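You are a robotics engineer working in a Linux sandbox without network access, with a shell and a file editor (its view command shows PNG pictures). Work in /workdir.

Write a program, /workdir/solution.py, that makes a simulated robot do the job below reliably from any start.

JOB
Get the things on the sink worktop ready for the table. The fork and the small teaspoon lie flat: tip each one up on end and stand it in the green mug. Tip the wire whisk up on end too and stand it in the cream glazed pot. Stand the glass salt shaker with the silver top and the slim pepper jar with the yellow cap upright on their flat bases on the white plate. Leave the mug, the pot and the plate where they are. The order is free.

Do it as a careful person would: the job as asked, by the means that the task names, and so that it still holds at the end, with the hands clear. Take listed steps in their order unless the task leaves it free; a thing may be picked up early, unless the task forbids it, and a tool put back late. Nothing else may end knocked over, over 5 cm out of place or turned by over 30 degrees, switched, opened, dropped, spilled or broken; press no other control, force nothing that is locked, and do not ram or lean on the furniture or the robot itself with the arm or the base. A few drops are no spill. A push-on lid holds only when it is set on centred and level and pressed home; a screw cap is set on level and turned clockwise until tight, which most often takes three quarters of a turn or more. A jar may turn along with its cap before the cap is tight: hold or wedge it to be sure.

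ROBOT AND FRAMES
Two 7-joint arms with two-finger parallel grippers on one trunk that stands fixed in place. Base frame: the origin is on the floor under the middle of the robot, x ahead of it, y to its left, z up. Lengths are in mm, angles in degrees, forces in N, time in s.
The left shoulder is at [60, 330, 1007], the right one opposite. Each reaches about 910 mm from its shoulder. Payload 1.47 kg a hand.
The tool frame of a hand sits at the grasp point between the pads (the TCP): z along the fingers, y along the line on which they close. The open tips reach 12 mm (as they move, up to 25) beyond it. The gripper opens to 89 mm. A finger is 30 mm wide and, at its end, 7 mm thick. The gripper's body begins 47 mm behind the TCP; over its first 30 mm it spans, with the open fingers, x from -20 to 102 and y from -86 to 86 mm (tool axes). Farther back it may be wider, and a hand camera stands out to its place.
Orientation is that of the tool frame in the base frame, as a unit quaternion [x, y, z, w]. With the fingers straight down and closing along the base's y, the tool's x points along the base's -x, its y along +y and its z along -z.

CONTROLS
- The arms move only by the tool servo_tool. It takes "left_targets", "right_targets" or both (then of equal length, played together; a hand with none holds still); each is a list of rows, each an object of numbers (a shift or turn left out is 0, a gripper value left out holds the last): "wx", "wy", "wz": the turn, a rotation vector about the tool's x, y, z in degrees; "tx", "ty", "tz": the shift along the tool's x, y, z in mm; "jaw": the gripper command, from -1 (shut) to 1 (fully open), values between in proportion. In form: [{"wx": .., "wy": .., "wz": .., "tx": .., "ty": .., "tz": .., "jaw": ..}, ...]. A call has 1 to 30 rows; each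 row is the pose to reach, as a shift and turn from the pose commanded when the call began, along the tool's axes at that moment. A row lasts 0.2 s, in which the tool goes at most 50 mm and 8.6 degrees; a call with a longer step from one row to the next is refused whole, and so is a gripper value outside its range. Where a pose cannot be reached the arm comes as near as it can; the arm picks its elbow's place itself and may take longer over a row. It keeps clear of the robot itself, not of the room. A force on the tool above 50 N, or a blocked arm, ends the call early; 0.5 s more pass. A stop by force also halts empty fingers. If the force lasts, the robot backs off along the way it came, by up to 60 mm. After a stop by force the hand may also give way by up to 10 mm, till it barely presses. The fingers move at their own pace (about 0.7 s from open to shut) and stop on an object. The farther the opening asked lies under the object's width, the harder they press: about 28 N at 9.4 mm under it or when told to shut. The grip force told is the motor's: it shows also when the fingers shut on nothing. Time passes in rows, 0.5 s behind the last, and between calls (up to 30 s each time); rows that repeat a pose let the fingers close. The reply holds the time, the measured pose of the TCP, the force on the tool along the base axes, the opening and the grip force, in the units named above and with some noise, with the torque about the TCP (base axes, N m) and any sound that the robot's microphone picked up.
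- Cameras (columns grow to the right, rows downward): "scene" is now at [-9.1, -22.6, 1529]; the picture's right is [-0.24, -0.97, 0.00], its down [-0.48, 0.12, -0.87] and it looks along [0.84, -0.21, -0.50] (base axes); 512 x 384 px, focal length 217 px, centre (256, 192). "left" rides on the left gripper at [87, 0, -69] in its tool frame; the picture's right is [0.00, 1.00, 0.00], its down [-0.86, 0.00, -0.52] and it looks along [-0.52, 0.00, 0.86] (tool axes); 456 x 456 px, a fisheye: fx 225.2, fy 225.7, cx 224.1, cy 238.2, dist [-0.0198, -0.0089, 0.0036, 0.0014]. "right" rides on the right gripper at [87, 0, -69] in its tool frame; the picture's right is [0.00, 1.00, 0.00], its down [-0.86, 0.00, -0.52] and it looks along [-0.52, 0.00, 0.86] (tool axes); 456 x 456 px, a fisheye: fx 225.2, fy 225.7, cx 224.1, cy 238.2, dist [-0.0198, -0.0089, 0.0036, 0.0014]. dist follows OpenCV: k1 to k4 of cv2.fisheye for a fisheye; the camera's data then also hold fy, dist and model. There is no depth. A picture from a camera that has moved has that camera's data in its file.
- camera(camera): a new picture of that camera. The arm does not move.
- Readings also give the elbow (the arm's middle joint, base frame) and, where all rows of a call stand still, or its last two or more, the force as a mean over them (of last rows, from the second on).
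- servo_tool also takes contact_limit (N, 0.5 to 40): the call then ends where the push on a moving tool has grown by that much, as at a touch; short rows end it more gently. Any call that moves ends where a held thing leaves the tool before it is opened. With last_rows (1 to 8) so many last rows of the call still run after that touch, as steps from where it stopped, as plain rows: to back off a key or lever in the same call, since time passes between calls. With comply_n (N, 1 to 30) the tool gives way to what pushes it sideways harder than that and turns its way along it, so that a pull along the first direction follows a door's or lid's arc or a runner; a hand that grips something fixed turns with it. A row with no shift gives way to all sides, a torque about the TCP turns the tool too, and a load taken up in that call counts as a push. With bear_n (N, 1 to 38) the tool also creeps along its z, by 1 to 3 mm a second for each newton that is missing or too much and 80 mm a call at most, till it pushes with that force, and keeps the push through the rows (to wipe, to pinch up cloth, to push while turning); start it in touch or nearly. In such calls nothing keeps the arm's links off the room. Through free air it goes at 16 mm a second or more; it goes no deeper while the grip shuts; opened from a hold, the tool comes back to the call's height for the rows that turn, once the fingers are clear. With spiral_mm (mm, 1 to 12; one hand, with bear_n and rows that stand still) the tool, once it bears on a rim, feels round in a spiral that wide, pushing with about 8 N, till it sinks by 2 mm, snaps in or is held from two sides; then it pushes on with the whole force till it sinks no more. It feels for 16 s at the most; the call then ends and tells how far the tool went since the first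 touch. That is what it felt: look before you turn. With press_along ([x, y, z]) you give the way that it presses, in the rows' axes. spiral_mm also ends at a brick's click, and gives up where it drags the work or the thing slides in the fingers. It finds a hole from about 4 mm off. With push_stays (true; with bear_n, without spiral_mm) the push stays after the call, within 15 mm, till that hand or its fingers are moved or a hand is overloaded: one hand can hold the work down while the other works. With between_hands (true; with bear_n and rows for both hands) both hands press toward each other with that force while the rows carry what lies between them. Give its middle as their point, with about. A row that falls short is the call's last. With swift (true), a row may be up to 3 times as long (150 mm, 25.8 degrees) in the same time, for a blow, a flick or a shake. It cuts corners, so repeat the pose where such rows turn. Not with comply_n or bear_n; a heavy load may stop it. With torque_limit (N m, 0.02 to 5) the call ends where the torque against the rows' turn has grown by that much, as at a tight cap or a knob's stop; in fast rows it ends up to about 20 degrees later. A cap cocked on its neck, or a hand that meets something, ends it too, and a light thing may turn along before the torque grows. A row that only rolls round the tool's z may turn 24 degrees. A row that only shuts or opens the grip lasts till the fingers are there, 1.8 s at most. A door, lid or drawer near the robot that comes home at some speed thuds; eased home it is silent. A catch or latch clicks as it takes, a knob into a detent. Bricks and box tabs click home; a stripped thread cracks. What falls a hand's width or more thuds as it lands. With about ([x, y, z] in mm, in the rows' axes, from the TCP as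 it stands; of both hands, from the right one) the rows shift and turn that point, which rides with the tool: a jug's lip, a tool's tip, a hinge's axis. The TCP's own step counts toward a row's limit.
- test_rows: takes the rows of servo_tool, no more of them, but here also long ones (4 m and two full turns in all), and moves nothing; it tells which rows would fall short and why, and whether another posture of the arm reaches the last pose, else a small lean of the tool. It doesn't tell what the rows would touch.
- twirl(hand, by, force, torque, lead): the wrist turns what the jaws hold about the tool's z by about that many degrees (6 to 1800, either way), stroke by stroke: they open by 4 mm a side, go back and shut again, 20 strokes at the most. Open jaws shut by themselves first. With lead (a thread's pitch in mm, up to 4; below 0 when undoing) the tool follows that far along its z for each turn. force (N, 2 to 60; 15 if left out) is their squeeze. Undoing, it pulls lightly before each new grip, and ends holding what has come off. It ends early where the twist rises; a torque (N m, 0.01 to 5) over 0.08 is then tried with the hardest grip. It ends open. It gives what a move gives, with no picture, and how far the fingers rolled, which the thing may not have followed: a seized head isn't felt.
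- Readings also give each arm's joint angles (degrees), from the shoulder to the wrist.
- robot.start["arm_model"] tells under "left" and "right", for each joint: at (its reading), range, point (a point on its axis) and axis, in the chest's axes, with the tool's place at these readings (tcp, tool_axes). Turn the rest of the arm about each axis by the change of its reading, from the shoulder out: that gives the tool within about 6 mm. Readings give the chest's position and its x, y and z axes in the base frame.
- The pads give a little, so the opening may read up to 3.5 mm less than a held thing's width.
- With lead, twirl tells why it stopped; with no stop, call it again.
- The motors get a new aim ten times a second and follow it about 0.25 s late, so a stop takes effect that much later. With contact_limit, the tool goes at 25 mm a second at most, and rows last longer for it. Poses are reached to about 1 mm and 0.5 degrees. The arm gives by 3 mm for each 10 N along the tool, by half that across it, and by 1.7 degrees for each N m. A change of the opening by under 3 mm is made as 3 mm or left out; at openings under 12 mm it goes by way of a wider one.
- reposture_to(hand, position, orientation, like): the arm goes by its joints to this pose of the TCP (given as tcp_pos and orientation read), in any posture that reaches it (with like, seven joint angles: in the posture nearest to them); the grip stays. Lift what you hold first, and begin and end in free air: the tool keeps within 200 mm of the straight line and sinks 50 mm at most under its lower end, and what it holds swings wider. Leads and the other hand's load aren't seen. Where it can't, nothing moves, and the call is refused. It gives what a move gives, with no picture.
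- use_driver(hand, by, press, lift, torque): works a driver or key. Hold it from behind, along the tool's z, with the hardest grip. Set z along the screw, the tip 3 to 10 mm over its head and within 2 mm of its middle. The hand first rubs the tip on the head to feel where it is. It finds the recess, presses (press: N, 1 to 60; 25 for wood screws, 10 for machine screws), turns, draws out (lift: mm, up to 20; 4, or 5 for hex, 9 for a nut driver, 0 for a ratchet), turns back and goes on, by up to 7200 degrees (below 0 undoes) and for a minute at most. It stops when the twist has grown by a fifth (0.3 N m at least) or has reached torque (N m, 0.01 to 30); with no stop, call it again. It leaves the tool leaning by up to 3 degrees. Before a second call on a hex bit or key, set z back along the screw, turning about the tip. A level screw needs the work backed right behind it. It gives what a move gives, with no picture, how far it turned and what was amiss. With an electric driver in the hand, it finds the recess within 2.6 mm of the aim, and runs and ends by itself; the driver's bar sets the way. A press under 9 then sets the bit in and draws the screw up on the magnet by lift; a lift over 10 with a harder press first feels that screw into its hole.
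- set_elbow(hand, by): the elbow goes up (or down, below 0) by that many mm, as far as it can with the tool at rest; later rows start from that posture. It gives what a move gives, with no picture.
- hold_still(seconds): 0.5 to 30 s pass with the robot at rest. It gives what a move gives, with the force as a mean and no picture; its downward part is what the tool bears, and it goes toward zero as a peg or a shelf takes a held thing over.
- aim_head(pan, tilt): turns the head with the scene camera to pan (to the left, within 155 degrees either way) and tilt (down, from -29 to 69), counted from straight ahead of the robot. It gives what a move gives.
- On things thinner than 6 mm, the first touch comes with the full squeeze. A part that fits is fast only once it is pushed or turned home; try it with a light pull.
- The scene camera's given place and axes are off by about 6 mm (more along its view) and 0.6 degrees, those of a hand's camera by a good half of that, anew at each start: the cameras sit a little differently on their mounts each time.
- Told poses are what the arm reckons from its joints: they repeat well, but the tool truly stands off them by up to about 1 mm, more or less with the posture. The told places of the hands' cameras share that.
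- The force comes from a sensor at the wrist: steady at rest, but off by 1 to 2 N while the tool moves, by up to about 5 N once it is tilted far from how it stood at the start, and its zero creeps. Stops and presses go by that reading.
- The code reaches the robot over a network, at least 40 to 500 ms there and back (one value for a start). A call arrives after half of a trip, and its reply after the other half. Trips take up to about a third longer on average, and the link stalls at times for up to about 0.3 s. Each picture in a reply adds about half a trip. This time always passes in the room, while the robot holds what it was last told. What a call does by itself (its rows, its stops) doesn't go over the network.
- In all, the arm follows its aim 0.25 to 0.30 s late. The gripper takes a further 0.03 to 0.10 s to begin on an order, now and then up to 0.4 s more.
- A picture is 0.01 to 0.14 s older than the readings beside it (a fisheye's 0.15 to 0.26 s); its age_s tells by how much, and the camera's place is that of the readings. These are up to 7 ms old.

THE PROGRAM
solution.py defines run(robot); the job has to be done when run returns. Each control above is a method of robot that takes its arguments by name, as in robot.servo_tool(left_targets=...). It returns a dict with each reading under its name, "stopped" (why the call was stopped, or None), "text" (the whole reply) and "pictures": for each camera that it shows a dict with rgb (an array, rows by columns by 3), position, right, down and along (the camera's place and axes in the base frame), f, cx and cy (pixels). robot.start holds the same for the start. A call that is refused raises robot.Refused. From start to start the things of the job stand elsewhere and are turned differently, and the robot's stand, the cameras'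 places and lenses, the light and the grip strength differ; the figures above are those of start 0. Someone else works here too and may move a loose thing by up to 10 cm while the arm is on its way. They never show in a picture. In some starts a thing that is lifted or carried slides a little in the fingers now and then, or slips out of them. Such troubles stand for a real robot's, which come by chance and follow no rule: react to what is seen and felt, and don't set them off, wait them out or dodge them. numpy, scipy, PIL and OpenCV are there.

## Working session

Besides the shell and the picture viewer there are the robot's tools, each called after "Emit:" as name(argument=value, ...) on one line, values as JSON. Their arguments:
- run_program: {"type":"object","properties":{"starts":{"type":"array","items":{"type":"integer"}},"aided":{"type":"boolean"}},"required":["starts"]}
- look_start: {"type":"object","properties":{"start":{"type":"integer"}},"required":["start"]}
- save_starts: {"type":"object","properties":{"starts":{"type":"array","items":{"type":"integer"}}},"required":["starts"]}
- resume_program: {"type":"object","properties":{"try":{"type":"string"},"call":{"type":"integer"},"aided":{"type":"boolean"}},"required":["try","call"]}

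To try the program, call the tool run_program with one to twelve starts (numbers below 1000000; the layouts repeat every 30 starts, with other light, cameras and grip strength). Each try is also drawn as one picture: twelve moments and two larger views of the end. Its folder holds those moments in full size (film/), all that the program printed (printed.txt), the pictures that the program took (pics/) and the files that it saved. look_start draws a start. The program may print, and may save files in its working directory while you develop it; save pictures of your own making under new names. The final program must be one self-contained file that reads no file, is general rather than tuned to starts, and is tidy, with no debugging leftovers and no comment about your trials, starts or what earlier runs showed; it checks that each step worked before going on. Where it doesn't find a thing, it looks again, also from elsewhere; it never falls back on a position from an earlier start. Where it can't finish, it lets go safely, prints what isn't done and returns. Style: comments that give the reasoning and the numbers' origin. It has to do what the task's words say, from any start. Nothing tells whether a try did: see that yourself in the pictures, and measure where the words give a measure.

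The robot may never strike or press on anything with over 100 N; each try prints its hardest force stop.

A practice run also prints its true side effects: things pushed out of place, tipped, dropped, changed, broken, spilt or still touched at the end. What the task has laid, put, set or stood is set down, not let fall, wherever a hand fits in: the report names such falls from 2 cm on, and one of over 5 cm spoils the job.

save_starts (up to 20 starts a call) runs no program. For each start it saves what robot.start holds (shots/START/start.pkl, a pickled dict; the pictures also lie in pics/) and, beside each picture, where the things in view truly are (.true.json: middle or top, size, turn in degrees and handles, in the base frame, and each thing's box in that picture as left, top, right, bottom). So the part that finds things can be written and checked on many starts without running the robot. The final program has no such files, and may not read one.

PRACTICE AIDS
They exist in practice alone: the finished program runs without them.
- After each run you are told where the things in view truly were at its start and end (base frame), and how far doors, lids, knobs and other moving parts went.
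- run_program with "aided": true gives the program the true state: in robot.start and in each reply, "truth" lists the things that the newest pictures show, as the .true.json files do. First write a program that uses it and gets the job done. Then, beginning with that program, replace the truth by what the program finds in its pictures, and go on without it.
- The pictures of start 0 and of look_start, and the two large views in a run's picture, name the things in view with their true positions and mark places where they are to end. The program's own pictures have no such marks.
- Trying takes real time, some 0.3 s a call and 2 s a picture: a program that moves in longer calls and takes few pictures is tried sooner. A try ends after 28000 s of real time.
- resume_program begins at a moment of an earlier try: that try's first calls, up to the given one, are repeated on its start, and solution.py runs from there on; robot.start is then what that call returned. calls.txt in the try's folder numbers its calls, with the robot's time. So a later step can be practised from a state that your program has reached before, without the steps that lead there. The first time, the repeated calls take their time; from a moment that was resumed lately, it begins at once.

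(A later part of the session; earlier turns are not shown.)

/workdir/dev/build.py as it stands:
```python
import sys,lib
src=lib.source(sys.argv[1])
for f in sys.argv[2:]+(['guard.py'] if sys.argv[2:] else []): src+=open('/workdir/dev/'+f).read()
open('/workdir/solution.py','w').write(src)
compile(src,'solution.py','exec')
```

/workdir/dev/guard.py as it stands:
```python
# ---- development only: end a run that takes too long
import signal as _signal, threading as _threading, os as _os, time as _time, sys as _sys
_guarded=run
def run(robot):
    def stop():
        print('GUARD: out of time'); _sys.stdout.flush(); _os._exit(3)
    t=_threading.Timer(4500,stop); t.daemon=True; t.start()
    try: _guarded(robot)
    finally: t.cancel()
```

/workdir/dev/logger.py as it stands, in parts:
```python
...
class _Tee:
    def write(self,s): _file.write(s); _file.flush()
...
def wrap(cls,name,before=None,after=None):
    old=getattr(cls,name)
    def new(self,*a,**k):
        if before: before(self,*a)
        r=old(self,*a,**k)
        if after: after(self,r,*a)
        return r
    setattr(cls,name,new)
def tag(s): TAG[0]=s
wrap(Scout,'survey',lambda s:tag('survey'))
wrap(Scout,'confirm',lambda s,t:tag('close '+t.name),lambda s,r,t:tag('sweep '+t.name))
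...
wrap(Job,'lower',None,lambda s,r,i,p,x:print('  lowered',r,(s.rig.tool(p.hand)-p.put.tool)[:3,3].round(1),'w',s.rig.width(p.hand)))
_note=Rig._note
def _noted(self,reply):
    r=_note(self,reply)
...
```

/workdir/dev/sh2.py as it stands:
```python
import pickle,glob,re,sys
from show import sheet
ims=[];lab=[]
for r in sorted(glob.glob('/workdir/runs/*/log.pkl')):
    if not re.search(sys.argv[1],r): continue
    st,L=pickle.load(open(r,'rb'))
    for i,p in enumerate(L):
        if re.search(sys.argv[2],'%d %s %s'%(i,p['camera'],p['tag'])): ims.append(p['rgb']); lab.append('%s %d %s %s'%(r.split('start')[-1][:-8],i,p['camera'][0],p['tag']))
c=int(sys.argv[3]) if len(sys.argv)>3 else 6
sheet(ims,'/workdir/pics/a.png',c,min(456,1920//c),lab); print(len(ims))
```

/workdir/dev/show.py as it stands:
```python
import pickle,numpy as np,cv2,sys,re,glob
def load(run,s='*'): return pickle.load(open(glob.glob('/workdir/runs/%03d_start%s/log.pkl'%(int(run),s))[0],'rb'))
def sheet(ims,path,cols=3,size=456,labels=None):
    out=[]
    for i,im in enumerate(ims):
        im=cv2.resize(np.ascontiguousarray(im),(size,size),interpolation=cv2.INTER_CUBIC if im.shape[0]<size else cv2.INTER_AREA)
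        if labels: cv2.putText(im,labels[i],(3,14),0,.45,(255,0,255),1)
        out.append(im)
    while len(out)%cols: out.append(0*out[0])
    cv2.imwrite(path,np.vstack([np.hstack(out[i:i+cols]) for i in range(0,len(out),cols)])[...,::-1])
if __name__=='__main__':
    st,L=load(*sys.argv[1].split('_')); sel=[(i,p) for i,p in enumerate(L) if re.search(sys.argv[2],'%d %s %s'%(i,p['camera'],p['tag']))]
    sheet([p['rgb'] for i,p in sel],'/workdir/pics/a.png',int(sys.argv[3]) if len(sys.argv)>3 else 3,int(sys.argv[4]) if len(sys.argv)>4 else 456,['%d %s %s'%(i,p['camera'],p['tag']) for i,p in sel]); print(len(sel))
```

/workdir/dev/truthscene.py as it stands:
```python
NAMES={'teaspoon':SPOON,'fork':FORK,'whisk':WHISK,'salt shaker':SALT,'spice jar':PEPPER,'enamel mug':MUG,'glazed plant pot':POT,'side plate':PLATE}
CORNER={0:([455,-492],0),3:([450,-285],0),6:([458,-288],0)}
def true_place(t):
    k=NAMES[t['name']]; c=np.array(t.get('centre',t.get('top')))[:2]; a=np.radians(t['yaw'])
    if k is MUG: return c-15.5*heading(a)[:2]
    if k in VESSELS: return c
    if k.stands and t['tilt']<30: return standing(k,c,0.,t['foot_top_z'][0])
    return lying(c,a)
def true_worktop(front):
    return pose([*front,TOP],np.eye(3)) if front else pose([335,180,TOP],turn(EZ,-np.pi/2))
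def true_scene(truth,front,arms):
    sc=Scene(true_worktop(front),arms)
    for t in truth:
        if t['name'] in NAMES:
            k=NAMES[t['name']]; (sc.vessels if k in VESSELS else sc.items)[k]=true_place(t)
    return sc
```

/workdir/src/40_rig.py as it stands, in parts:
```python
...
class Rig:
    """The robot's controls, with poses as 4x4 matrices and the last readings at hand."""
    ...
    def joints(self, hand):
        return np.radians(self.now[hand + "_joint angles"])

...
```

Emit:
run_program(starts=[307,308,311,312,313,314,315,316,317,318,319,320], aided=true)

```text
start 307: the program crashed; ended at 0 s after 0 calls; force stops 0; side effects: none; picture: runs/021_start307/film.png
truly, at the start (base frame, mm): teaspoon middle [415.0, 152.0, 917.0], turned -31.0 degrees; enamel mug middle [810.0, 104.0, 950.0], turned 131.0 degrees; fork middle [446.0, 50.0, 921.0], turned 11.0 degrees; whisk middle [540.0, -47.0, 937.0], turned 180.0 degrees; glazed plant pot middle [861.0, -185.0, 1017.0], turned -35.0 degrees; spice jar middle [435.0, -405.0, 960.0], turned -79.0 degrees; side plate top [590.0, -237.0, 916.0], turned 90.0 degrees; salt shaker middle [386.0, -157.0, 954.0], turned -40.0 degrees; lid middle [435.0, -405.0, 1004.0], turned -79.0 degrees
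truly, at the end (base frame, mm): teaspoon middle [415.0, 152.0, 917.0], turned -31.0 degrees; enamel mug middle [810.0, 104.0, 950.0], turned 131.0 degrees; fork middle [446.0, 50.0, 921.0], turned 11.0 degrees; whisk middle [540.0, -47.0, 937.0], turned 180.0 degrees; glazed plant pot middle [861.0, -185.0, 1017.0], turned -35.0 degrees; spice jar middle [435.0, -405.0, 960.0], turned -79.0 degrees; side plate top [590.0, -237.0, 916.0], turned 90.0 degrees; salt shaker middle [386.0, -157.0, 954.0], turned -40.0 degrees; lid middle [435.0, -405.0, 1004.0], turned -79.0 degrees
Traceback (most recent call last):
  File "solution.py", line 2004, in <module>
    wrap(Scout,'withdraw',None,lambda s,r,h,*a:print('  withdrawn gap %.0f'%s.scene.body(h,s.rig.width(h)).gaps(s.rig.joints(h)).min()))
    ^^^^
NameError: name 'wrap' is not defined

start 308: the program crashed; ended at 0 s after 0 calls; force stops 0; side effects: none; picture: runs/021_start308/film.png
truly, at the start (base frame, mm): teaspoon middle [540.0, 171.0, 917.0], turned -180.0 degrees; enamel mug middle [771.0, 106.0, 950.0], turned 164.0 degrees; fork middle [540.0, 116.0, 921.0], turned -180.0 degrees; whisk middle [488.0, 45.0, 937.0], turned -5.0 degrees; glazed plant pot middle [836.0, -180.0, 1017.0], turned -100.0 degrees; spice jar middle [426.0, -113.0, 960.0], turned -55.0 degrees; side plate top [590.0, -139.0, 916.0], turned 90.0 degrees; salt shaker middle [421.0, -203.0, 954.0], turned 40.0 degrees; lid middle [426.0, -113.0, 1004.0], turned -55.0 degrees
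truly, at the end (base frame, mm): teaspoon middle [540.0, 171.0, 917.0], turned -180.0 degrees; enamel mug middle [771.0, 106.0, 950.0], turned 164.0 degrees; fork middle [540.0, 116.0, 921.0], turned -180.0 degrees; whisk middle [488.0, 45.0, 937.0], turned -5.0 degrees; glazed plant pot middle [836.0, -180.0, 1017.0], turned -100.0 degrees; spice jar middle [426.0, -113.0, 960.0], turned -55.0 degrees; side plate top [590.0, -139.0, 916.0], turned 90.0 degrees; salt shaker middle [421.0, -203.0, 954.0], turned 40.0 degrees; lid middle [426.0, -113.0, 1004.0], turned -55.0 degrees
Traceback (most recent call last):
  File "solution.py", line 2004, in <module>
    wrap(Scout,'withdraw',None,lambda s,r,h,*a:print('  withdrawn gap %.0f'%s.scene.body(h,s.rig.width(h)).gaps(s.rig.joints(h)).min()))
    ^^^^
NameError: name 'wrap' is not defined

start 311: the program crashed; ended at 0 s after 0 calls; force stops 0; side effects: none; picture: runs/021_start311/film.png
truly, at the start (base frame, mm): teaspoon middle [601.0, 140.0, 917.0], turned -86.0 degrees; enamel mug middle [887.0, 66.0, 950.0], turned -168.0 degrees; fork middle [540.0, 35.0, 921.0], turned -180.0 degrees; whisk middle [540.0, -30.0, 937.0], turned -180.0 degrees; glazed plant pot middle [858.0, -158.0, 1017.0], turned -111.0 degrees; spice jar middle [398.0, -392.0, 960.0], turned -55.0 degrees; side plate top [560.0, -204.0, 916.0], turned 73.0 degrees; salt shaker middle [400.0, 93.0, 954.0], turned 12.0 degrees; lid middle [398.0, -392.0, 1004.0], turned -55.0 degrees
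truly, at the end (base frame, mm): teaspoon middle [601.0, 140.0, 917.0], turned -86.0 degrees; enamel mug middle [887.0, 66.0, 950.0], turned -168.0 degrees; fork middle [540.0, 35.0, 921.0], turned -180.0 degrees; whisk middle [540.0, -30.0, 937.0], turned -180.0 degrees; glazed plant pot middle [858.0, -158.0, 1017.0], turned -111.0 degrees; spice jar middle [398.0, -392.0, 960.0], turned -55.0 degrees; side plate top [560.0, -204.0, 916.0], turned 73.0 degrees; salt shaker middle [400.0, 93.0, 954.0], turned 12.0 degrees; lid middle [398.0, -392.0, 1004.0], turned -55.0 degrees
Traceback (most recent call last):
  File "solution.py", line 2004, in <module>
    wrap(Scout,'withdraw',None,lambda s,r,h,*a:print('  withdrawn gap %.0f'%s.scene.body(h,s.rig.width(h)).gaps(s.rig.joints(h)).min()))
    ^^^^
NameError: name 'wrap' is not defined

start 312: the program crashed; ended at 0 s after 0 calls; force stops 0; side effects: none; picture: runs/021_start312/film.png
truly, at the start (base frame, mm): teaspoon middle [587.0, 111.0, 917.0], turned 46.0 degrees; enamel mug middle [902.0, 42.0, 950.0], turned -62.0 degrees; fork middle [540.0, -7.0, 921.0], turned -180.0 degrees; whisk middle [540.0, -72.0, 937.0], turned -180.0 degrees; glazed plant pot middle [878.0, -187.0, 1017.0], turned 74.0 degrees; spice jar middle [381.0, -248.0, 960.0], turned -11.0 degrees; side plate top [611.0, -229.0, 916.0], turned -90.0 degrees; salt shaker middle [492.0, 73.0, 954.0], turned -99.0 degrees; lid middle [381.0, -248.0, 1004.0], turned -11.0 degrees
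truly, at the end (base frame, mm): teaspoon middle [587.0, 111.0, 917.0], turned 46.0 degrees; enamel mug middle [902.0, 42.0, 950.0], turned -62.0 degrees; fork middle [540.0, -7.0, 921.0], turned -180.0 degrees; whisk middle [540.0, -72.0, 937.0], turned -180.0 degrees; glazed plant pot middle [878.0, -187.0, 1017.0], turned 74.0 degrees; spice jar middle [381.0, -248.0, 960.0], turned -11.0 degrees; side plate top [611.0, -229.0, 916.0], turned -90.0 degrees; salt shaker middle [492.0, 73.0, 954.0], turned -99.0 degrees; lid middle [381.0, -248.0, 1004.0], turned -11.0 degrees
Traceback (most recent call last):
  File "solution.py", line 2004, in <module>
    wrap(Scout,'withdraw',None,lambda s,r,h,*a:print('  withdrawn gap %.0f'%s.scene.body(h,s.rig.width(h)).gaps(s.rig.joints(h)).min()))
    ^^^^
NameError: name 'wrap' is not defined

start 313: the program crashed; ended at 0 s after 0 calls; force stops 0; side effects: none; picture: runs/021_start313/film.png
truly, at the start (base frame, mm): teaspoon middle [531.0, 144.0, 917.0], turned -166.0 degrees; enamel mug middle [866.0, 105.0, 950.0], turned -167.0 degrees; fork middle [619.0, 85.0, 921.0], turned -180.0 degrees; whisk middle [619.0, 20.0, 937.0], turned 180.0 degrees; glazed plant pot middle [909.0, -120.0, 1017.0], turned 90.0 degrees; spice jar middle [425.0, -310.0, 960.0], turned -77.0 degrees; side plate top [671.0, -147.0, 916.0], turned -3.0 degrees; salt shaker middle [383.0, -64.0, 954.0], turned 46.0 degrees; lid middle [425.0, -310.0, 1004.0], turned -77.0 degrees
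truly, at the end (base frame, mm): teaspoon middle [531.0, 144.0, 917.0], turned -166.0 degrees; enamel mug middle [866.0, 105.0, 950.0], turned -167.0 degrees; fork middle [619.0, 85.0, 921.0], turned -180.0 degrees; whisk middle [619.0, 20.0, 937.0], turned 180.0 degrees; glazed plant pot middle [909.0, -120.0, 1017.0], turned 90.0 degrees; spice jar middle [425.0, -310.0, 960.0], turned -77.0 degrees; side plate top [671.0, -147.0, 916.0], turned -3.0 degrees; salt shaker middle [383.0, -64.0, 954.0], turned 46.0 degrees; lid middle [425.0, -310.0, 1004.0], turned -77.0 degrees
Traceback (most recent call last):
  File "solution.py", line 2004, in <module>
    wrap(Scout,'withdraw',None,lambda s,r,h,*a:print('  withdrawn gap %.0f'%s.scene.body(h,s.rig.width(h)).gaps(s.rig.joints(h)).min()))
    ^^^^
NameError: name 'wrap' is not defined

start 314: the program crashed; ended at 0 s after 0 calls; force stops 0; side effects: none; picture: runs/021_start314/film.png
truly, at the start (base frame, mm): teaspoon middle [514.0, 143.0, 917.0], turned 147.0 degrees; enamel mug middle [812.0, 60.0, 950.0], turned -72.0 degrees; fork middle [540.0, 22.0, 921.0], turned -180.0 degrees; whisk middle [540.0, -43.0, 937.0], turned -180.0 degrees; glazed plant pot middle [891.0, -158.0, 1017.0], turned 73.0 degrees; spice jar middle [446.0, -296.0, 960.0], turned -55.0 degrees; side plate top [623.0, -330.0, 916.0], turned 89.0 degrees; salt shaker middle [450.0, -132.0, 954.0], turned 25.0 degrees; lid middle [446.0, -296.0, 1004.0], turned -55.0 degrees
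truly, at the end (base frame, mm): teaspoon middle [514.0, 143.0, 917.0], turned 147.0 degrees; enamel mug middle [812.0, 60.0, 950.0], turned -72.0 degrees; fork middle [540.0, 22.0, 921.0], turned -180.0 degrees; whisk middle [540.0, -43.0, 937.0], turned -180.0 degrees; glazed plant pot middle [891.0, -158.0, 1017.0], turned 73.0 degrees; spice jar middle [446.0, -296.0, 960.0], turned -55.0 degrees; side plate top [623.0, -330.0, 916.0], turned 89.0 degrees; salt shaker middle [450.0, -132.0, 954.0], turned 25.0 degrees; lid middle [446.0, -296.0, 1004.0], turned -55.0 degrees
Traceback (most recent call last):
  File "solution.py", line 2004, in <module>
    wrap(Scout,'withdraw',None,lambda s,r,h,*a:print('  withdrawn gap %.0f'%s.scene.body(h,s.rig.width(h)).gaps(s.rig.joints(h)).min()))
    ^^^^
NameError: name 'wrap' is not defined

start 315: the program crashed; ended at 0 s after 0 calls; force stops 0; side effects: none; picture: runs/021_start315/film.png
truly, at the start (base frame, mm): teaspoon middle [352.0, 128.0, 917.0], turned 106.0 degrees; enamel mug middle [864.0, 58.0, 950.0], turned -126.0 degrees; fork middle [542.0, 51.0, 921.0], turned -1.0 degrees; whisk middle [490.0, -19.0, 937.0], turned 180.0 degrees; glazed plant pot middle [824.0, -182.0, 1017.0], turned -125.0 degrees; spice jar middle [347.0, -358.0, 960.0], turned -161.0 degrees; side plate top [532.0, -263.0, 916.0], turned -13.0 degrees; salt shaker middle [338.0, -144.0, 954.0], turned -151.0 degrees; lid middle [347.0, -358.0, 1004.0], turned -161.0 degrees
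truly, at the end (base frame, mm): teaspoon middle [352.0, 128.0, 917.0], turned 106.0 degrees; enamel mug middle [864.0, 58.0, 950.0], turned -126.0 degrees; fork middle [542.0, 51.0, 921.0], turned -1.0 degrees; whisk middle [490.0, -19.0, 937.0], turned 180.0 degrees; glazed plant pot middle [824.0, -182.0, 1017.0], turned -125.0 degrees; spice jar middle [347.0, -358.0, 960.0], turned -161.0 degrees; side plate top [532.0, -263.0, 916.0], turned -13.0 degrees; salt shaker middle [338.0, -144.0, 954.0], turned -151.0 degrees; lid middle [347.0, -358.0, 1004.0], turned -161.0 degrees
Traceback (most recent call last):
  File "solution.py", line 2004, in <module>
    wrap(Scout,'withdraw',None,lambda s,r,h,*a:print('  withdrawn gap %.0f'%s.scene.body(h,s.rig.width(h)).gaps(s.rig.joints(h)).min()))
    ^^^^
NameError: name 'wrap' is not defined

start 316: the program crashed; ended at 0 s after 0 calls; force stops 0; side effects: none; picture: runs/021_start316/film.png
truly, at the start (base frame, mm): teaspoon middle [448.0, 133.0, 917.0], turned 179.0 degrees; enamel mug middle [838.0, 48.0, 950.0], turned 13.0 degrees; fork middle [501.0, 85.0, 921.0], turned -180.0 degrees; whisk middle [596.0, -7.0, 937.0], turned 179.0 degrees; glazed plant pot middle [827.0, -273.0, 1017.0], turned 140.0 degrees; spice jar middle [396.0, -347.0, 960.0], turned -26.0 degrees; side plate top [553.0, -196.0, 916.0], turned 178.0 degrees; salt shaker middle [384.0, -223.0, 954.0], turned 31.0 degrees; lid middle [396.0, -347.0, 1004.0], turned -26.0 degrees
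truly, at the end (base frame, mm): teaspoon middle [448.0, 133.0, 917.0], turned 179.0 degrees; enamel mug middle [838.0, 48.0, 950.0], turned 13.0 degrees; fork middle [501.0, 85.0, 921.0], turned -180.0 degrees; whisk middle [596.0, -7.0, 937.0], turned 179.0 degrees; glazed plant pot middle [827.0, -273.0, 1017.0], turned 140.0 degrees; spice jar middle [396.0, -347.0, 960.0], turned -26.0 degrees; side plate top [553.0, -196.0, 916.0], turned 178.0 degrees; salt shaker middle [384.0, -223.0, 954.0], turned 31.0 degrees; lid middle [396.0, -347.0, 1004.0], turned -26.0 degrees
Traceback (most recent call last):
  File "solution.py", line 2004, in <module>
    wrap(Scout,'withdraw',None,lambda s,r,h,*a:print('  withdrawn gap %.0f'%s.scene.body(h,s.rig.width(h)).gaps(s.rig.joints(h)).min()))
    ^^^^
NameError: name 'wrap' is not defined

start 317: the program crashed; ended at 0 s after 0 calls; force stops 0; side effects: none; picture: runs/021_start317/film.png
truly, at the start (base frame, mm): teaspoon middle [540.0, 176.0, 917.0], turned -180.0 degrees; enamel mug middle [891.0, 101.0, 950.0], turned -15.0 degrees; fork middle [650.0, 128.0, 921.0], turned -1.0 degrees; whisk middle [540.0, 56.0, 937.0], turned 180.0 degrees; glazed plant pot middle [875.0, -157.0, 1017.0], turned -143.0 degrees; spice jar middle [646.0, -89.0, 960.0], turned -95.0 degrees; side plate top [509.0, -308.0, 916.0], turned -155.0 degrees; salt shaker middle [386.0, -83.0, 954.0], turned 111.0 degrees
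truly, at the end (base frame, mm): teaspoon middle [540.0, 176.0, 917.0], turned -180.0 degrees; enamel mug middle [891.0, 101.0, 950.0], turned -15.0 degrees; fork middle [650.0, 128.0, 921.0], turned -1.0 degrees; whisk middle [540.0, 56.0, 937.0], turned 180.0 degrees; glazed plant pot middle [875.0, -157.0, 1017.0], turned -143.0 degrees; spice jar middle [646.0, -89.0, 960.0], turned -95.0 degrees; side plate top [509.0, -308.0, 916.0], turned -155.0 degrees; salt shaker middle [386.0, -83.0, 954.0], turned 111.0 degrees
Traceback (most recent call last):
  File "solution.py", line 2004, in <module>
    wrap(Scout,'withdraw',None,lambda s,r,h,*a:print('  withdrawn gap %.0f'%s.scene.body(h,s.rig.width(h)).gaps(s.rig.joints(h)).min()))
    ^^^^
NameError: name 'wrap' is not defined

start 318: the program crashed; ended at 0 s after 0 calls; force stops 0; side effects: none; picture: runs/021_start318/film.png
truly, at the start (base frame, mm): teaspoon middle [645.0, 140.0, 917.0], turned -16.0 degrees; enamel mug middle [889.0, 79.0, 950.0], turned 89.0 degrees; fork middle [490.0, 46.0, 921.0], turned -180.0 degrees; whisk middle [440.0, -11.0, 937.0], turned 179.0 degrees; glazed plant pot middle [848.0, -156.0, 1017.0], turned 8.0 degrees; spice jar middle [338.0, -94.0, 960.0], turned -174.0 degrees; side plate top [588.0, -199.0, 916.0], turned 18.0 degrees; salt shaker middle [364.0, -292.0, 954.0], turned 10.0 degrees; lid middle [338.0, -94.0, 1004.0], turned -174.0 degrees
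truly, at the end (base frame, mm): teaspoon middle [645.0, 140.0, 917.0], turned -16.0 degrees; enamel mug middle [889.0, 79.0, 950.0], turned 89.0 degrees; fork middle [490.0, 46.0, 921.0], turned -180.0 degrees; whisk middle [440.0, -11.0, 937.0], turned 179.0 degrees; glazed plant pot middle [848.0, -156.0, 1017.0], turned 8.0 degrees; spice jar middle [338.0, -94.0, 960.0], turned -174.0 degrees; side plate top [588.0, -199.0, 916.0], turned 18.0 degrees; salt shaker middle [364.0, -292.0, 954.0], turned 10.0 degrees; lid middle [338.0, -94.0, 1004.0], turned -174.0 degrees
Traceback (most recent call last):
  File "solution.py", line 2004, in <module>
    wrap(Scout,'withdraw',None,lambda s,r,h,*a:print('  withdrawn gap %.0f'%s.scene.body(h,s.rig.width(h)).gaps(s.rig.joints(h)).min()))
    ^^^^
NameError: name 'wrap' is not defined

start 319: the program crashed; ended at 0 s after 0 calls; force stops 0; side effects: none; picture: runs/021_start319/film.png
truly, at the start (base frame, mm): teaspoon middle [647.0, 159.0, 917.0], turned 5.0 degrees; enamel mug middle [858.0, 94.0, 950.0], turned 173.0 degrees; fork middle [540.0, 114.0, 921.0], turned -180.0 degrees; whisk middle [540.0, 49.0, 937.0], turned -180.0 degrees; glazed plant pot middle [857.0, -223.0, 1017.0], turned 9.0 degrees; spice jar middle [457.0, -307.0, 960.0], turned -64.0 degrees; side plate top [615.0, -169.0, 916.0], turned 178.0 degrees; salt shaker middle [398.0, 128.0, 954.0], turned -130.0 degrees; lid middle [457.0, -307.0, 1004.0], turned -64.0 degrees
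truly, at the end (base frame, mm): teaspoon middle [647.0, 159.0, 917.0], turned 5.0 degrees; enamel mug middle [858.0, 94.0, 950.0], turned 173.0 degrees; fork middle [540.0, 114.0, 921.0], turned -180.0 degrees; whisk middle [540.0, 49.0, 937.0], turned -180.0 degrees; glazed plant pot middle [857.0, -223.0, 1017.0], turned 9.0 degrees; spice jar middle [457.0, -307.0, 960.0], turned -64.0 degrees; side plate top [615.0, -169.0, 916.0], turned 178.0 degrees; salt shaker middle [398.0, 128.0, 954.0], turned -130.0 degrees; lid middle [457.0, -307.0, 1004.0], turned -64.0 degrees
Traceback (most recent call last):
  File "solution.py", line 2004, in <module>
    wrap(Scout,'withdraw',None,lambda s,r,h,*a:print('  withdrawn gap %.0f'%s.scene.body(h,s.rig.width(h)).gaps(s.rig.joints(h)).min()))
    ^^^^
NameError: name 'wrap' is not defined

start 320: the program crashed; ended at 0 s after 0 calls; force stops 0; side effects: none; picture: runs/021_start320/film.png
truly, at the start (base frame, mm): teaspoon middle [680.0, 167.0, 917.0], turned -170.0 degrees; enamel mug middle [886.0, 108.0, 950.0], turned -120.0 degrees; fork middle [577.0, 85.0, 921.0], turned -180.0 degrees; whisk middle [577.0, 20.0, 937.0], turned -180.0 degrees; glazed plant pot middle [892.0, -136.0, 1017.0], turned -74.0 degrees; spice jar middle [392.0, -277.0, 960.0], turned 71.0 degrees; side plate top [611.0, -237.0, 916.0], turned -98.0 degrees; salt shaker middle [395.0, -24.0, 954.0], turned 6.0 degrees; lid middle [392.0, -277.0, 1004.0], turned 71.0 degrees
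truly, at the end (base frame, mm): teaspoon middle [680.0, 167.0, 917.0], turned -170.0 degrees; enamel mug middle [886.0, 108.0, 950.0], turned -120.0 degrees; fork middle [577.0, 85.0, 921.0], turned -180.0 degrees; whisk middle [577.0, 20.0, 937.0], turned -180.0 degrees; glazed plant pot middle [892.0, -136.0, 1017.0], turned -74.0 degrees; spice jar middle [392.0, -277.0, 960.0], turned 71.0 degrees; side plate top [611.0, -237.0, 916.0], turned -98.0 degrees; salt shaker middle [395.0, -24.0, 954.0], turned 6.0 degrees; lid middle [392.0, -277.0, 1004.0], turned 71.0 degrees
Traceback (most recent call last):
  File "solution.py", line 2004, in <module>
    wrap(Scout,'withdraw',None,lambda s,r,h,*a:print('  withdrawn gap %.0f'%s.scene.body(h,s.rig.width(h)).gaps(s.rig.joints(h)).min()))
    ^^^^
NameError: name 'wrap' is not defined
```

```bash
cd /workdir/dev; python3 - <<'E'
s=open('logger.py').read()
line=[l for l in s.split('\n') if l.startswith("wrap(Scout,'withdraw'")][0]+'\n'
s=s.replace(line,'').replace("wrap(Scout,'survey'",line+"wrap(Scout,'survey'")
open('logger.py','w').write(s)
open('build.py','a').write('''import os,runpy,dis,builtins,types
os.chdir('/tmp'); out=sys.stdout; g=runpy.run_path('/workdir/solution.py'); sys.stdout=out
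def names(c):
    for i in dis.get_instructions(c):
        if i.opname=='LOAD_GLOBAL': yield i.argval
    for k in c.co_consts:
        if isinstance(k,types.CodeType): yield from names(k)
print('undefined:',{n for n in names(compile(src,'s','exec')) if n not in g and not hasattr(builtins,n)})
''')
E
python3 build.py 99 truthscene.py logger.py; rm -rf ../runs/021_*
```

```text
undefined: set()
```

Emit:
run_program(starts=[307,308], aided=true)

```text
start 307: the program ran to its end; ended at 465 s after 272 calls; force stops 0; side effects: none; picture: runs/022_start307/film.png
truly, at the start (base frame, mm): teaspoon middle [415.0, 152.0, 917.0], turned -31.0 degrees; enamel mug middle [810.0, 104.0, 950.0], turned 131.0 degrees; fork middle [446.0, 50.0, 921.0], turned 11.0 degrees; whisk middle [540.0, -47.0, 937.0], turned 180.0 degrees; glazed plant pot middle [861.0, -185.0, 1017.0], turned -35.0 degrees; spice jar middle [435.0, -405.0, 960.0], turned -79.0 degrees; side plate top [590.0, -237.0, 916.0], turned 90.0 degrees; salt shaker middle [386.0, -157.0, 954.0], turned -40.0 degrees; lid middle [435.0, -405.0, 1004.0], turned -79.0 degrees
truly, at the end (base frame, mm): teaspoon middle [851.0, 103.0, 978.0], turned -167.0 degrees; enamel mug middle [810.0, 104.0, 950.0], turned 131.0 degrees; fork middle [833.0, 63.0, 987.0], turned 115.0 degrees; whisk middle [843.0, -184.0, 1042.0], turned -25.0 degrees; glazed plant pot middle [861.0, -185.0, 1017.0], turned -35.0 degrees; spice jar middle [561.0, -237.0, 966.0], turned -44.0 degrees; side plate top [590.0, -237.0, 916.0], turned 90.0 degrees; salt shaker middle [621.0, -238.0, 960.0], turned -46.0 degrees
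END clock 464.5 real 721 cpu 62

start 308: the program ran to its end; ended at 442 s after 272 calls; force stops 0; side effects: none; picture: runs/022_start308/film.png
truly, at the start (base frame, mm): teaspoon middle [540.0, 171.0, 917.0], turned -180.0 degrees; enamel mug middle [771.0, 106.0, 950.0], turned 164.0 degrees; fork middle [540.0, 116.0, 921.0], turned -180.0 degrees; whisk middle [488.0, 45.0, 937.0], turned -5.0 degrees; glazed plant pot middle [836.0, -180.0, 1017.0], turned -100.0 degrees; spice jar middle [426.0, -113.0, 960.0], turned -55.0 degrees; side plate top [590.0, -139.0, 916.0], turned 90.0 degrees; salt shaker middle [421.0, -203.0, 954.0], turned 40.0 degrees; lid middle [426.0, -113.0, 1004.0], turned -55.0 degrees
truly, at the end (base frame, mm): teaspoon middle [816.0, 94.0, 976.0], turned 163.0 degrees; enamel mug middle [771.0, 105.0, 950.0], turned 164.0 degrees; fork middle [804.0, 73.0, 988.0], turned 135.0 degrees; whisk middle [812.0, -175.0, 1038.0], turned -33.0 degrees; glazed plant pot middle [836.0, -180.0, 1017.0], turned -100.0 degrees; spice jar middle [561.0, -140.0, 966.0], turned -81.0 degrees; side plate top [590.0, -139.0, 916.0], turned 90.0 degrees; salt shaker middle [622.0, -139.0, 960.0], turned 51.0 degrees
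truly, parts that move: sink unit cupboard door turns from 0 (shut) to 94 (open) degrees: 0 at the start, 0 to 0 on the way, 0 at the end
the left arm took another posture than was asked
END clock 442.2 real 684 cpu 64
```

```bash
cd /workdir/runs; grep -h -E "moved|withdrawn|lowered|inside|filled|==|STOP|^[a-z]|BAD|DOUBT" 022_start307/full.txt 022_start308/full.txt | cut -c1-170; cd ../dev; python3 sh2.py '022_start307' 'watch' 6
```

```text
== teaspoon left  try 1 at [414.8 154.7 910. ] to [854.1 103.8 977.8] up [33.   8.9 94. ] tool z [   0.   -0. -100.] [ 91.2  24.4 -33. ]
      moved mug False 0.08 0.08/0.4 0.08 0.08/0.4 [-6.  5.] err [-2.  2.]
  lowered True [ 0.1 -0.1  0.6] w 8.7
      moved mug False 0.06 0.06/0.1 0.06 0.06/0.1 [-11.   4.] err [-2.  2.]
  withdrawn gap 89
      inside teaspoon 0.27 ('err', array([-2.,  1., -1.]), 'true rel', array([32.,  8., 68.]), 'tilt', 67)
== fork left  try 1 at [447.5  50.3 910. ] to [ 821.7   60.  1004.9] up [ 17.1 -29.6  94. ] tool z [   0.    0. -100.] [ 48.8 -84.5 -21.8]
      moved mug False 0.11 0.11/0.4 0.11 0.11/0.4 [-9.  5.] err [-1.  1.]
  lowered True [-0.2 -0.4  0.5] w 9.5
      moved mug False 0.01 0.01/0.3 0.02 0.02/0.3 [ 0. 13.] err [-1.  1.]
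  withdrawn gap 67
      inside fork 0.29 ('err', array([ 2.,  2., -0.]), 'true rel', array([ 14., -31.,  77.]), 'tilt', 53)
      inside teaspoon 0.24 ('err', array([ -6.,   2., -11.]), 'true rel', array([32.,  9., 68.]), 'tilt', 70)
== whisk right  try 1 at [539.2 -45.2 910. ] to [ 857.6 -157.7 1060.9] up [-24.2  24.2  94. ] tool z [  -0.   -0. -100.] [92.7 29.5 23.2]
      moved pot False 0.27 0.26/1.0 0.27 0.26/1.0 [-0.  2.] err [ 1. -0.]
  lowered True [-0.2  0.4 -0.1] w 20.7
      moved pot False 0.23 0.14/0.6 0.25 0.14/0.6 [17.  2.] err [ 1. -0.]
  withdrawn gap 63
      filled True [-20.   2. 132.]
      filled True [-20.   2. 132.]
== salt shaker right  try 1 at [ 405.3 -156.9  954.9] to [ 602.5 -230.6  960.9] up [  0.  -0. 100.] tool z [  -0.    0. -100.] [  -0.    0. -100.]
      moved plate False 0.51 0.27/0.8 0.51 0.27/0.8 [0. 0.] err [ 0. -0.]
  lowered True [ 0.4 -0.2  0.8] w 37.5
      moved plate False 0.55 0.33/0.8 0.55 0.33/0.8 [ 0. -0.] err [ 0. -0.]
  withdrawn gap 26
== pepper jar right  try 1 at [ 457.8 -404.4  961. ] to [ 577.2 -250.6  967. ] up [  0.  -0. 100.] tool z [  8.9 -33.  -94. ] [ 26.2 -22.  -94. ]
      moved plate False 0.61 0.43/1.0 0.61 0.43/1.0 [-0.  1.] err [1. 0.]
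  lowered True [ 0.1  0.1 -0.3] w 42.8
      moved plate False 0.49 0.37/0.9 0.50 0.38/0.9 [-0.  2.] err [1. 0.]
  withdrawn gap 39
== teaspoon left  try 1 at [539.4 170.9 910. ] to [819.6  92.5 977.8] up [33.  -8.9 94. ] tool z [  -0.   -0. -100.] [ 91.2 -24.4 -33. ]
      moved mug False 0.16 0.16/0.5 0.16 0.16/0.5 [-6. -9.] err [-2.  0.]
  lowered True [ 0.8 -0.2  0. ] w 8.8
      moved mug False 0.02 0.02/0.4 0.03 0.02/0.4 [-10.  -8.] err [-2.  0.]
  withdrawn gap 93
the left arm took another posture than was asked
      inside teaspoon 0.19 ('err', array([-6., -0., -2.]), 'true rel', array([33., -9., 68.]), 'tilt', 67)
== fork left  try 1 at [539.2 115.4 910. ] to [ 796.7   73.2 1004.9] up [ 24.2 -24.2  94. ] tool z [-20.8   0.1 -97.8] [ 64.3 -64.3 -41.6]
      moved mug False 0.14 0.14/0.5 0.15 0.15/0.5 [ -7. -11.] err [-0.  3.]
  lowered True [ 0.3 -0.3  0.9] w 9.5
      moved mug False 0.08 0.08/0.4 0.09 0.08/0.5 [ -7. -10.] err [-0.  3.]
  withdrawn gap 66
      inside fork 0.27 ('err', array([-2.,  3., -1.]), 'true rel', array([ 19., -30.,  78.]), 'tilt', 54)
      inside teaspoon 0.25 ('err', array([-1.,  1., -1.]), 'true rel', array([31., -9., 66.]), 'tilt', 64)
== whisk right  try 1 at [489.1  43.8 910. ] to [ 837.7 -143.9 1057.7] up [-17.1  29.6  94. ] tool z [ 20.7  -2.  -97.8] [ 88.2  45.2 -13.5]
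      moved pot False 0.23 0.24/1.0 0.25 0.25/1.0 [  9. -17.] err [ 1. -0.]
  lowered True [-0.1  0.4  0.1] w 20.7
      moved pot False 0.28 0.16/0.6 0.29 0.16/0.6 [11. -2.] err [ 1. -0.]
  withdrawn gap 19
      filled True [-27.   5. 128.]
      filled True [-27.   5. 128.]
== salt shaker right  try 1 at [ 441.2 -203.5  954.9] to [ 631.1 -123.1  960.9] up [ -0.  -0. 100.] tool z [ 24.2  24.2 -94. ] [ 17.1  29.6 -94. ]
      moved plate False 0.71 0.42/1.0 0.71 0.42/1.0 [-2. -0.] err [ 2. -1.]
  lowered True [-0.1  0.6  1.7] w 36.7
      moved plate False 0.67 0.40/0.9 0.67 0.41/0.9 [-2.  0.] err [ 2. -1.]
  withdrawn gap 11
== pepper jar right  try 1 at [ 447.8 -112.7  961. ] to [ 540.5 -147.3  967. ] up [ -0.  -0. 100.] tool z [-24.2 -24.2 -94. ] [-32.1 -11.7 -94. ]
      moved plate False 0.60 0.35/1.0 0.60 0.35/1.0 [-0.  2.] err [ 1. -1.]
  lowered True [ 0.3 -0.   0.8] w 42.2
      moved plate False 0.35 0.24/0.8 0.35 0.24/0.8 [-0.  2.] err [ 1. -1.]
  withdrawn gap 20
20
```

View /workdir/pics/a.png

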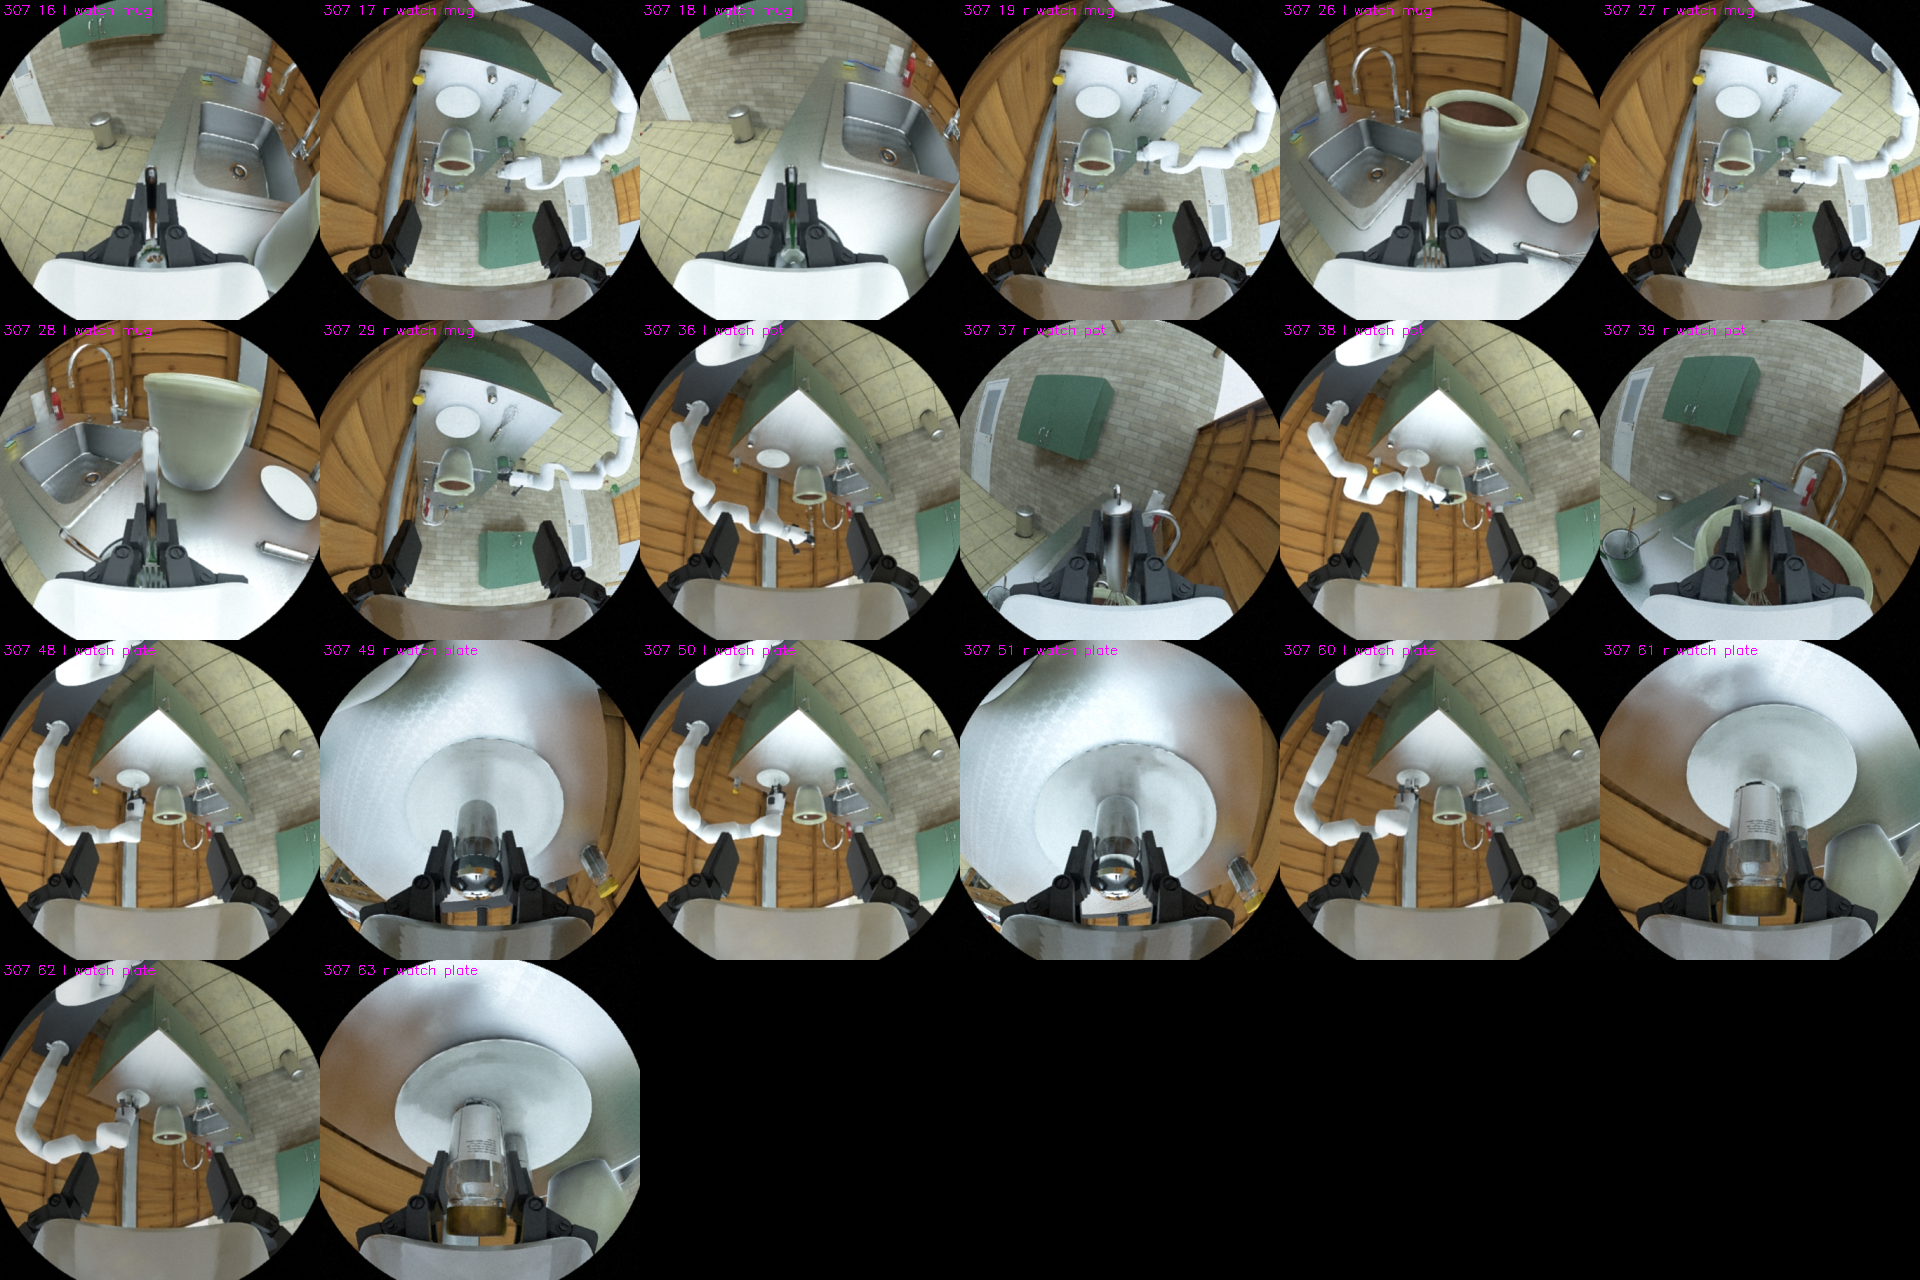

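```bash
cd /workdir/runs; grep -n -B4 -A3 "another posture" 022_start308/full.txt | cut -c1-150; grep -n "reposture" 022_start308/calls.txt | sed -n 18,34p | cut -c1-260; grep -c "another posture" 0[12]*/full.txt | grep -v ":0"
cd ../dev; python3 - <<'E'
s=open('logger.py').read()
s=s.replace("_note=Rig._note\n","""_swing=Rig.swing
def _logged_swing(self,hand,goal,splits=2):
    q=self.joints(hand)
    if splits<2: print('  SWING split',splits)
    try: return _swing(self,hand,goal,splits)
    except Setback:
        print('  SWING',hand,'from',np.degrees(q),'to',np.degrees(goal),'got',np.degrees(self.joints(hand))); raise
Rig.swing=_logged_swing
_note=Rig._note
""")
open('logger.py','w').write(s)
E
python3 build.py 99 truthscene.py logger.py
```

```text
43-  [18] left watch mug t=125
44-  [19] right watch mug t=126
45-      moved mug False 0.02 0.02/0.4 0.03 0.02/0.4 [-10.  -8.] err [-2.  0.]
46-  withdrawn gap 93
47:the left arm took another posture than was asked
48-  [20] left check teaspoon t=141
49-  [21] left check teaspoon t=147
50-     *mug         2->3 stay 0.34/1.0 seek 0.33/1.0 err [-1.  1.]
34:34 67.9 s reposture_to
37:37 71.8 s reposture_to
38:38 73.5 s reposture_to
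41:41 77.3 s reposture_to
44:44 81.5 s reposture_to
47:47 86.3 s reposture_to
51:51 95.0 s reposture_to
77:77 135.8 s reposture_to
78:78 137.9 s reposture_to
82:82 144.0 s reposture_to
83:83 146.3 s reposture_to
86:86 150.3 s reposture_to
90:90 158.9 s reposture_to
116:116 198.8 s reposture_to
117:117 200.4 s reposture_to
121:121 206.2 s reposture_to
122:122 208.7 s reposture_to
022_start308/full.txt:1
undefined: set()
```

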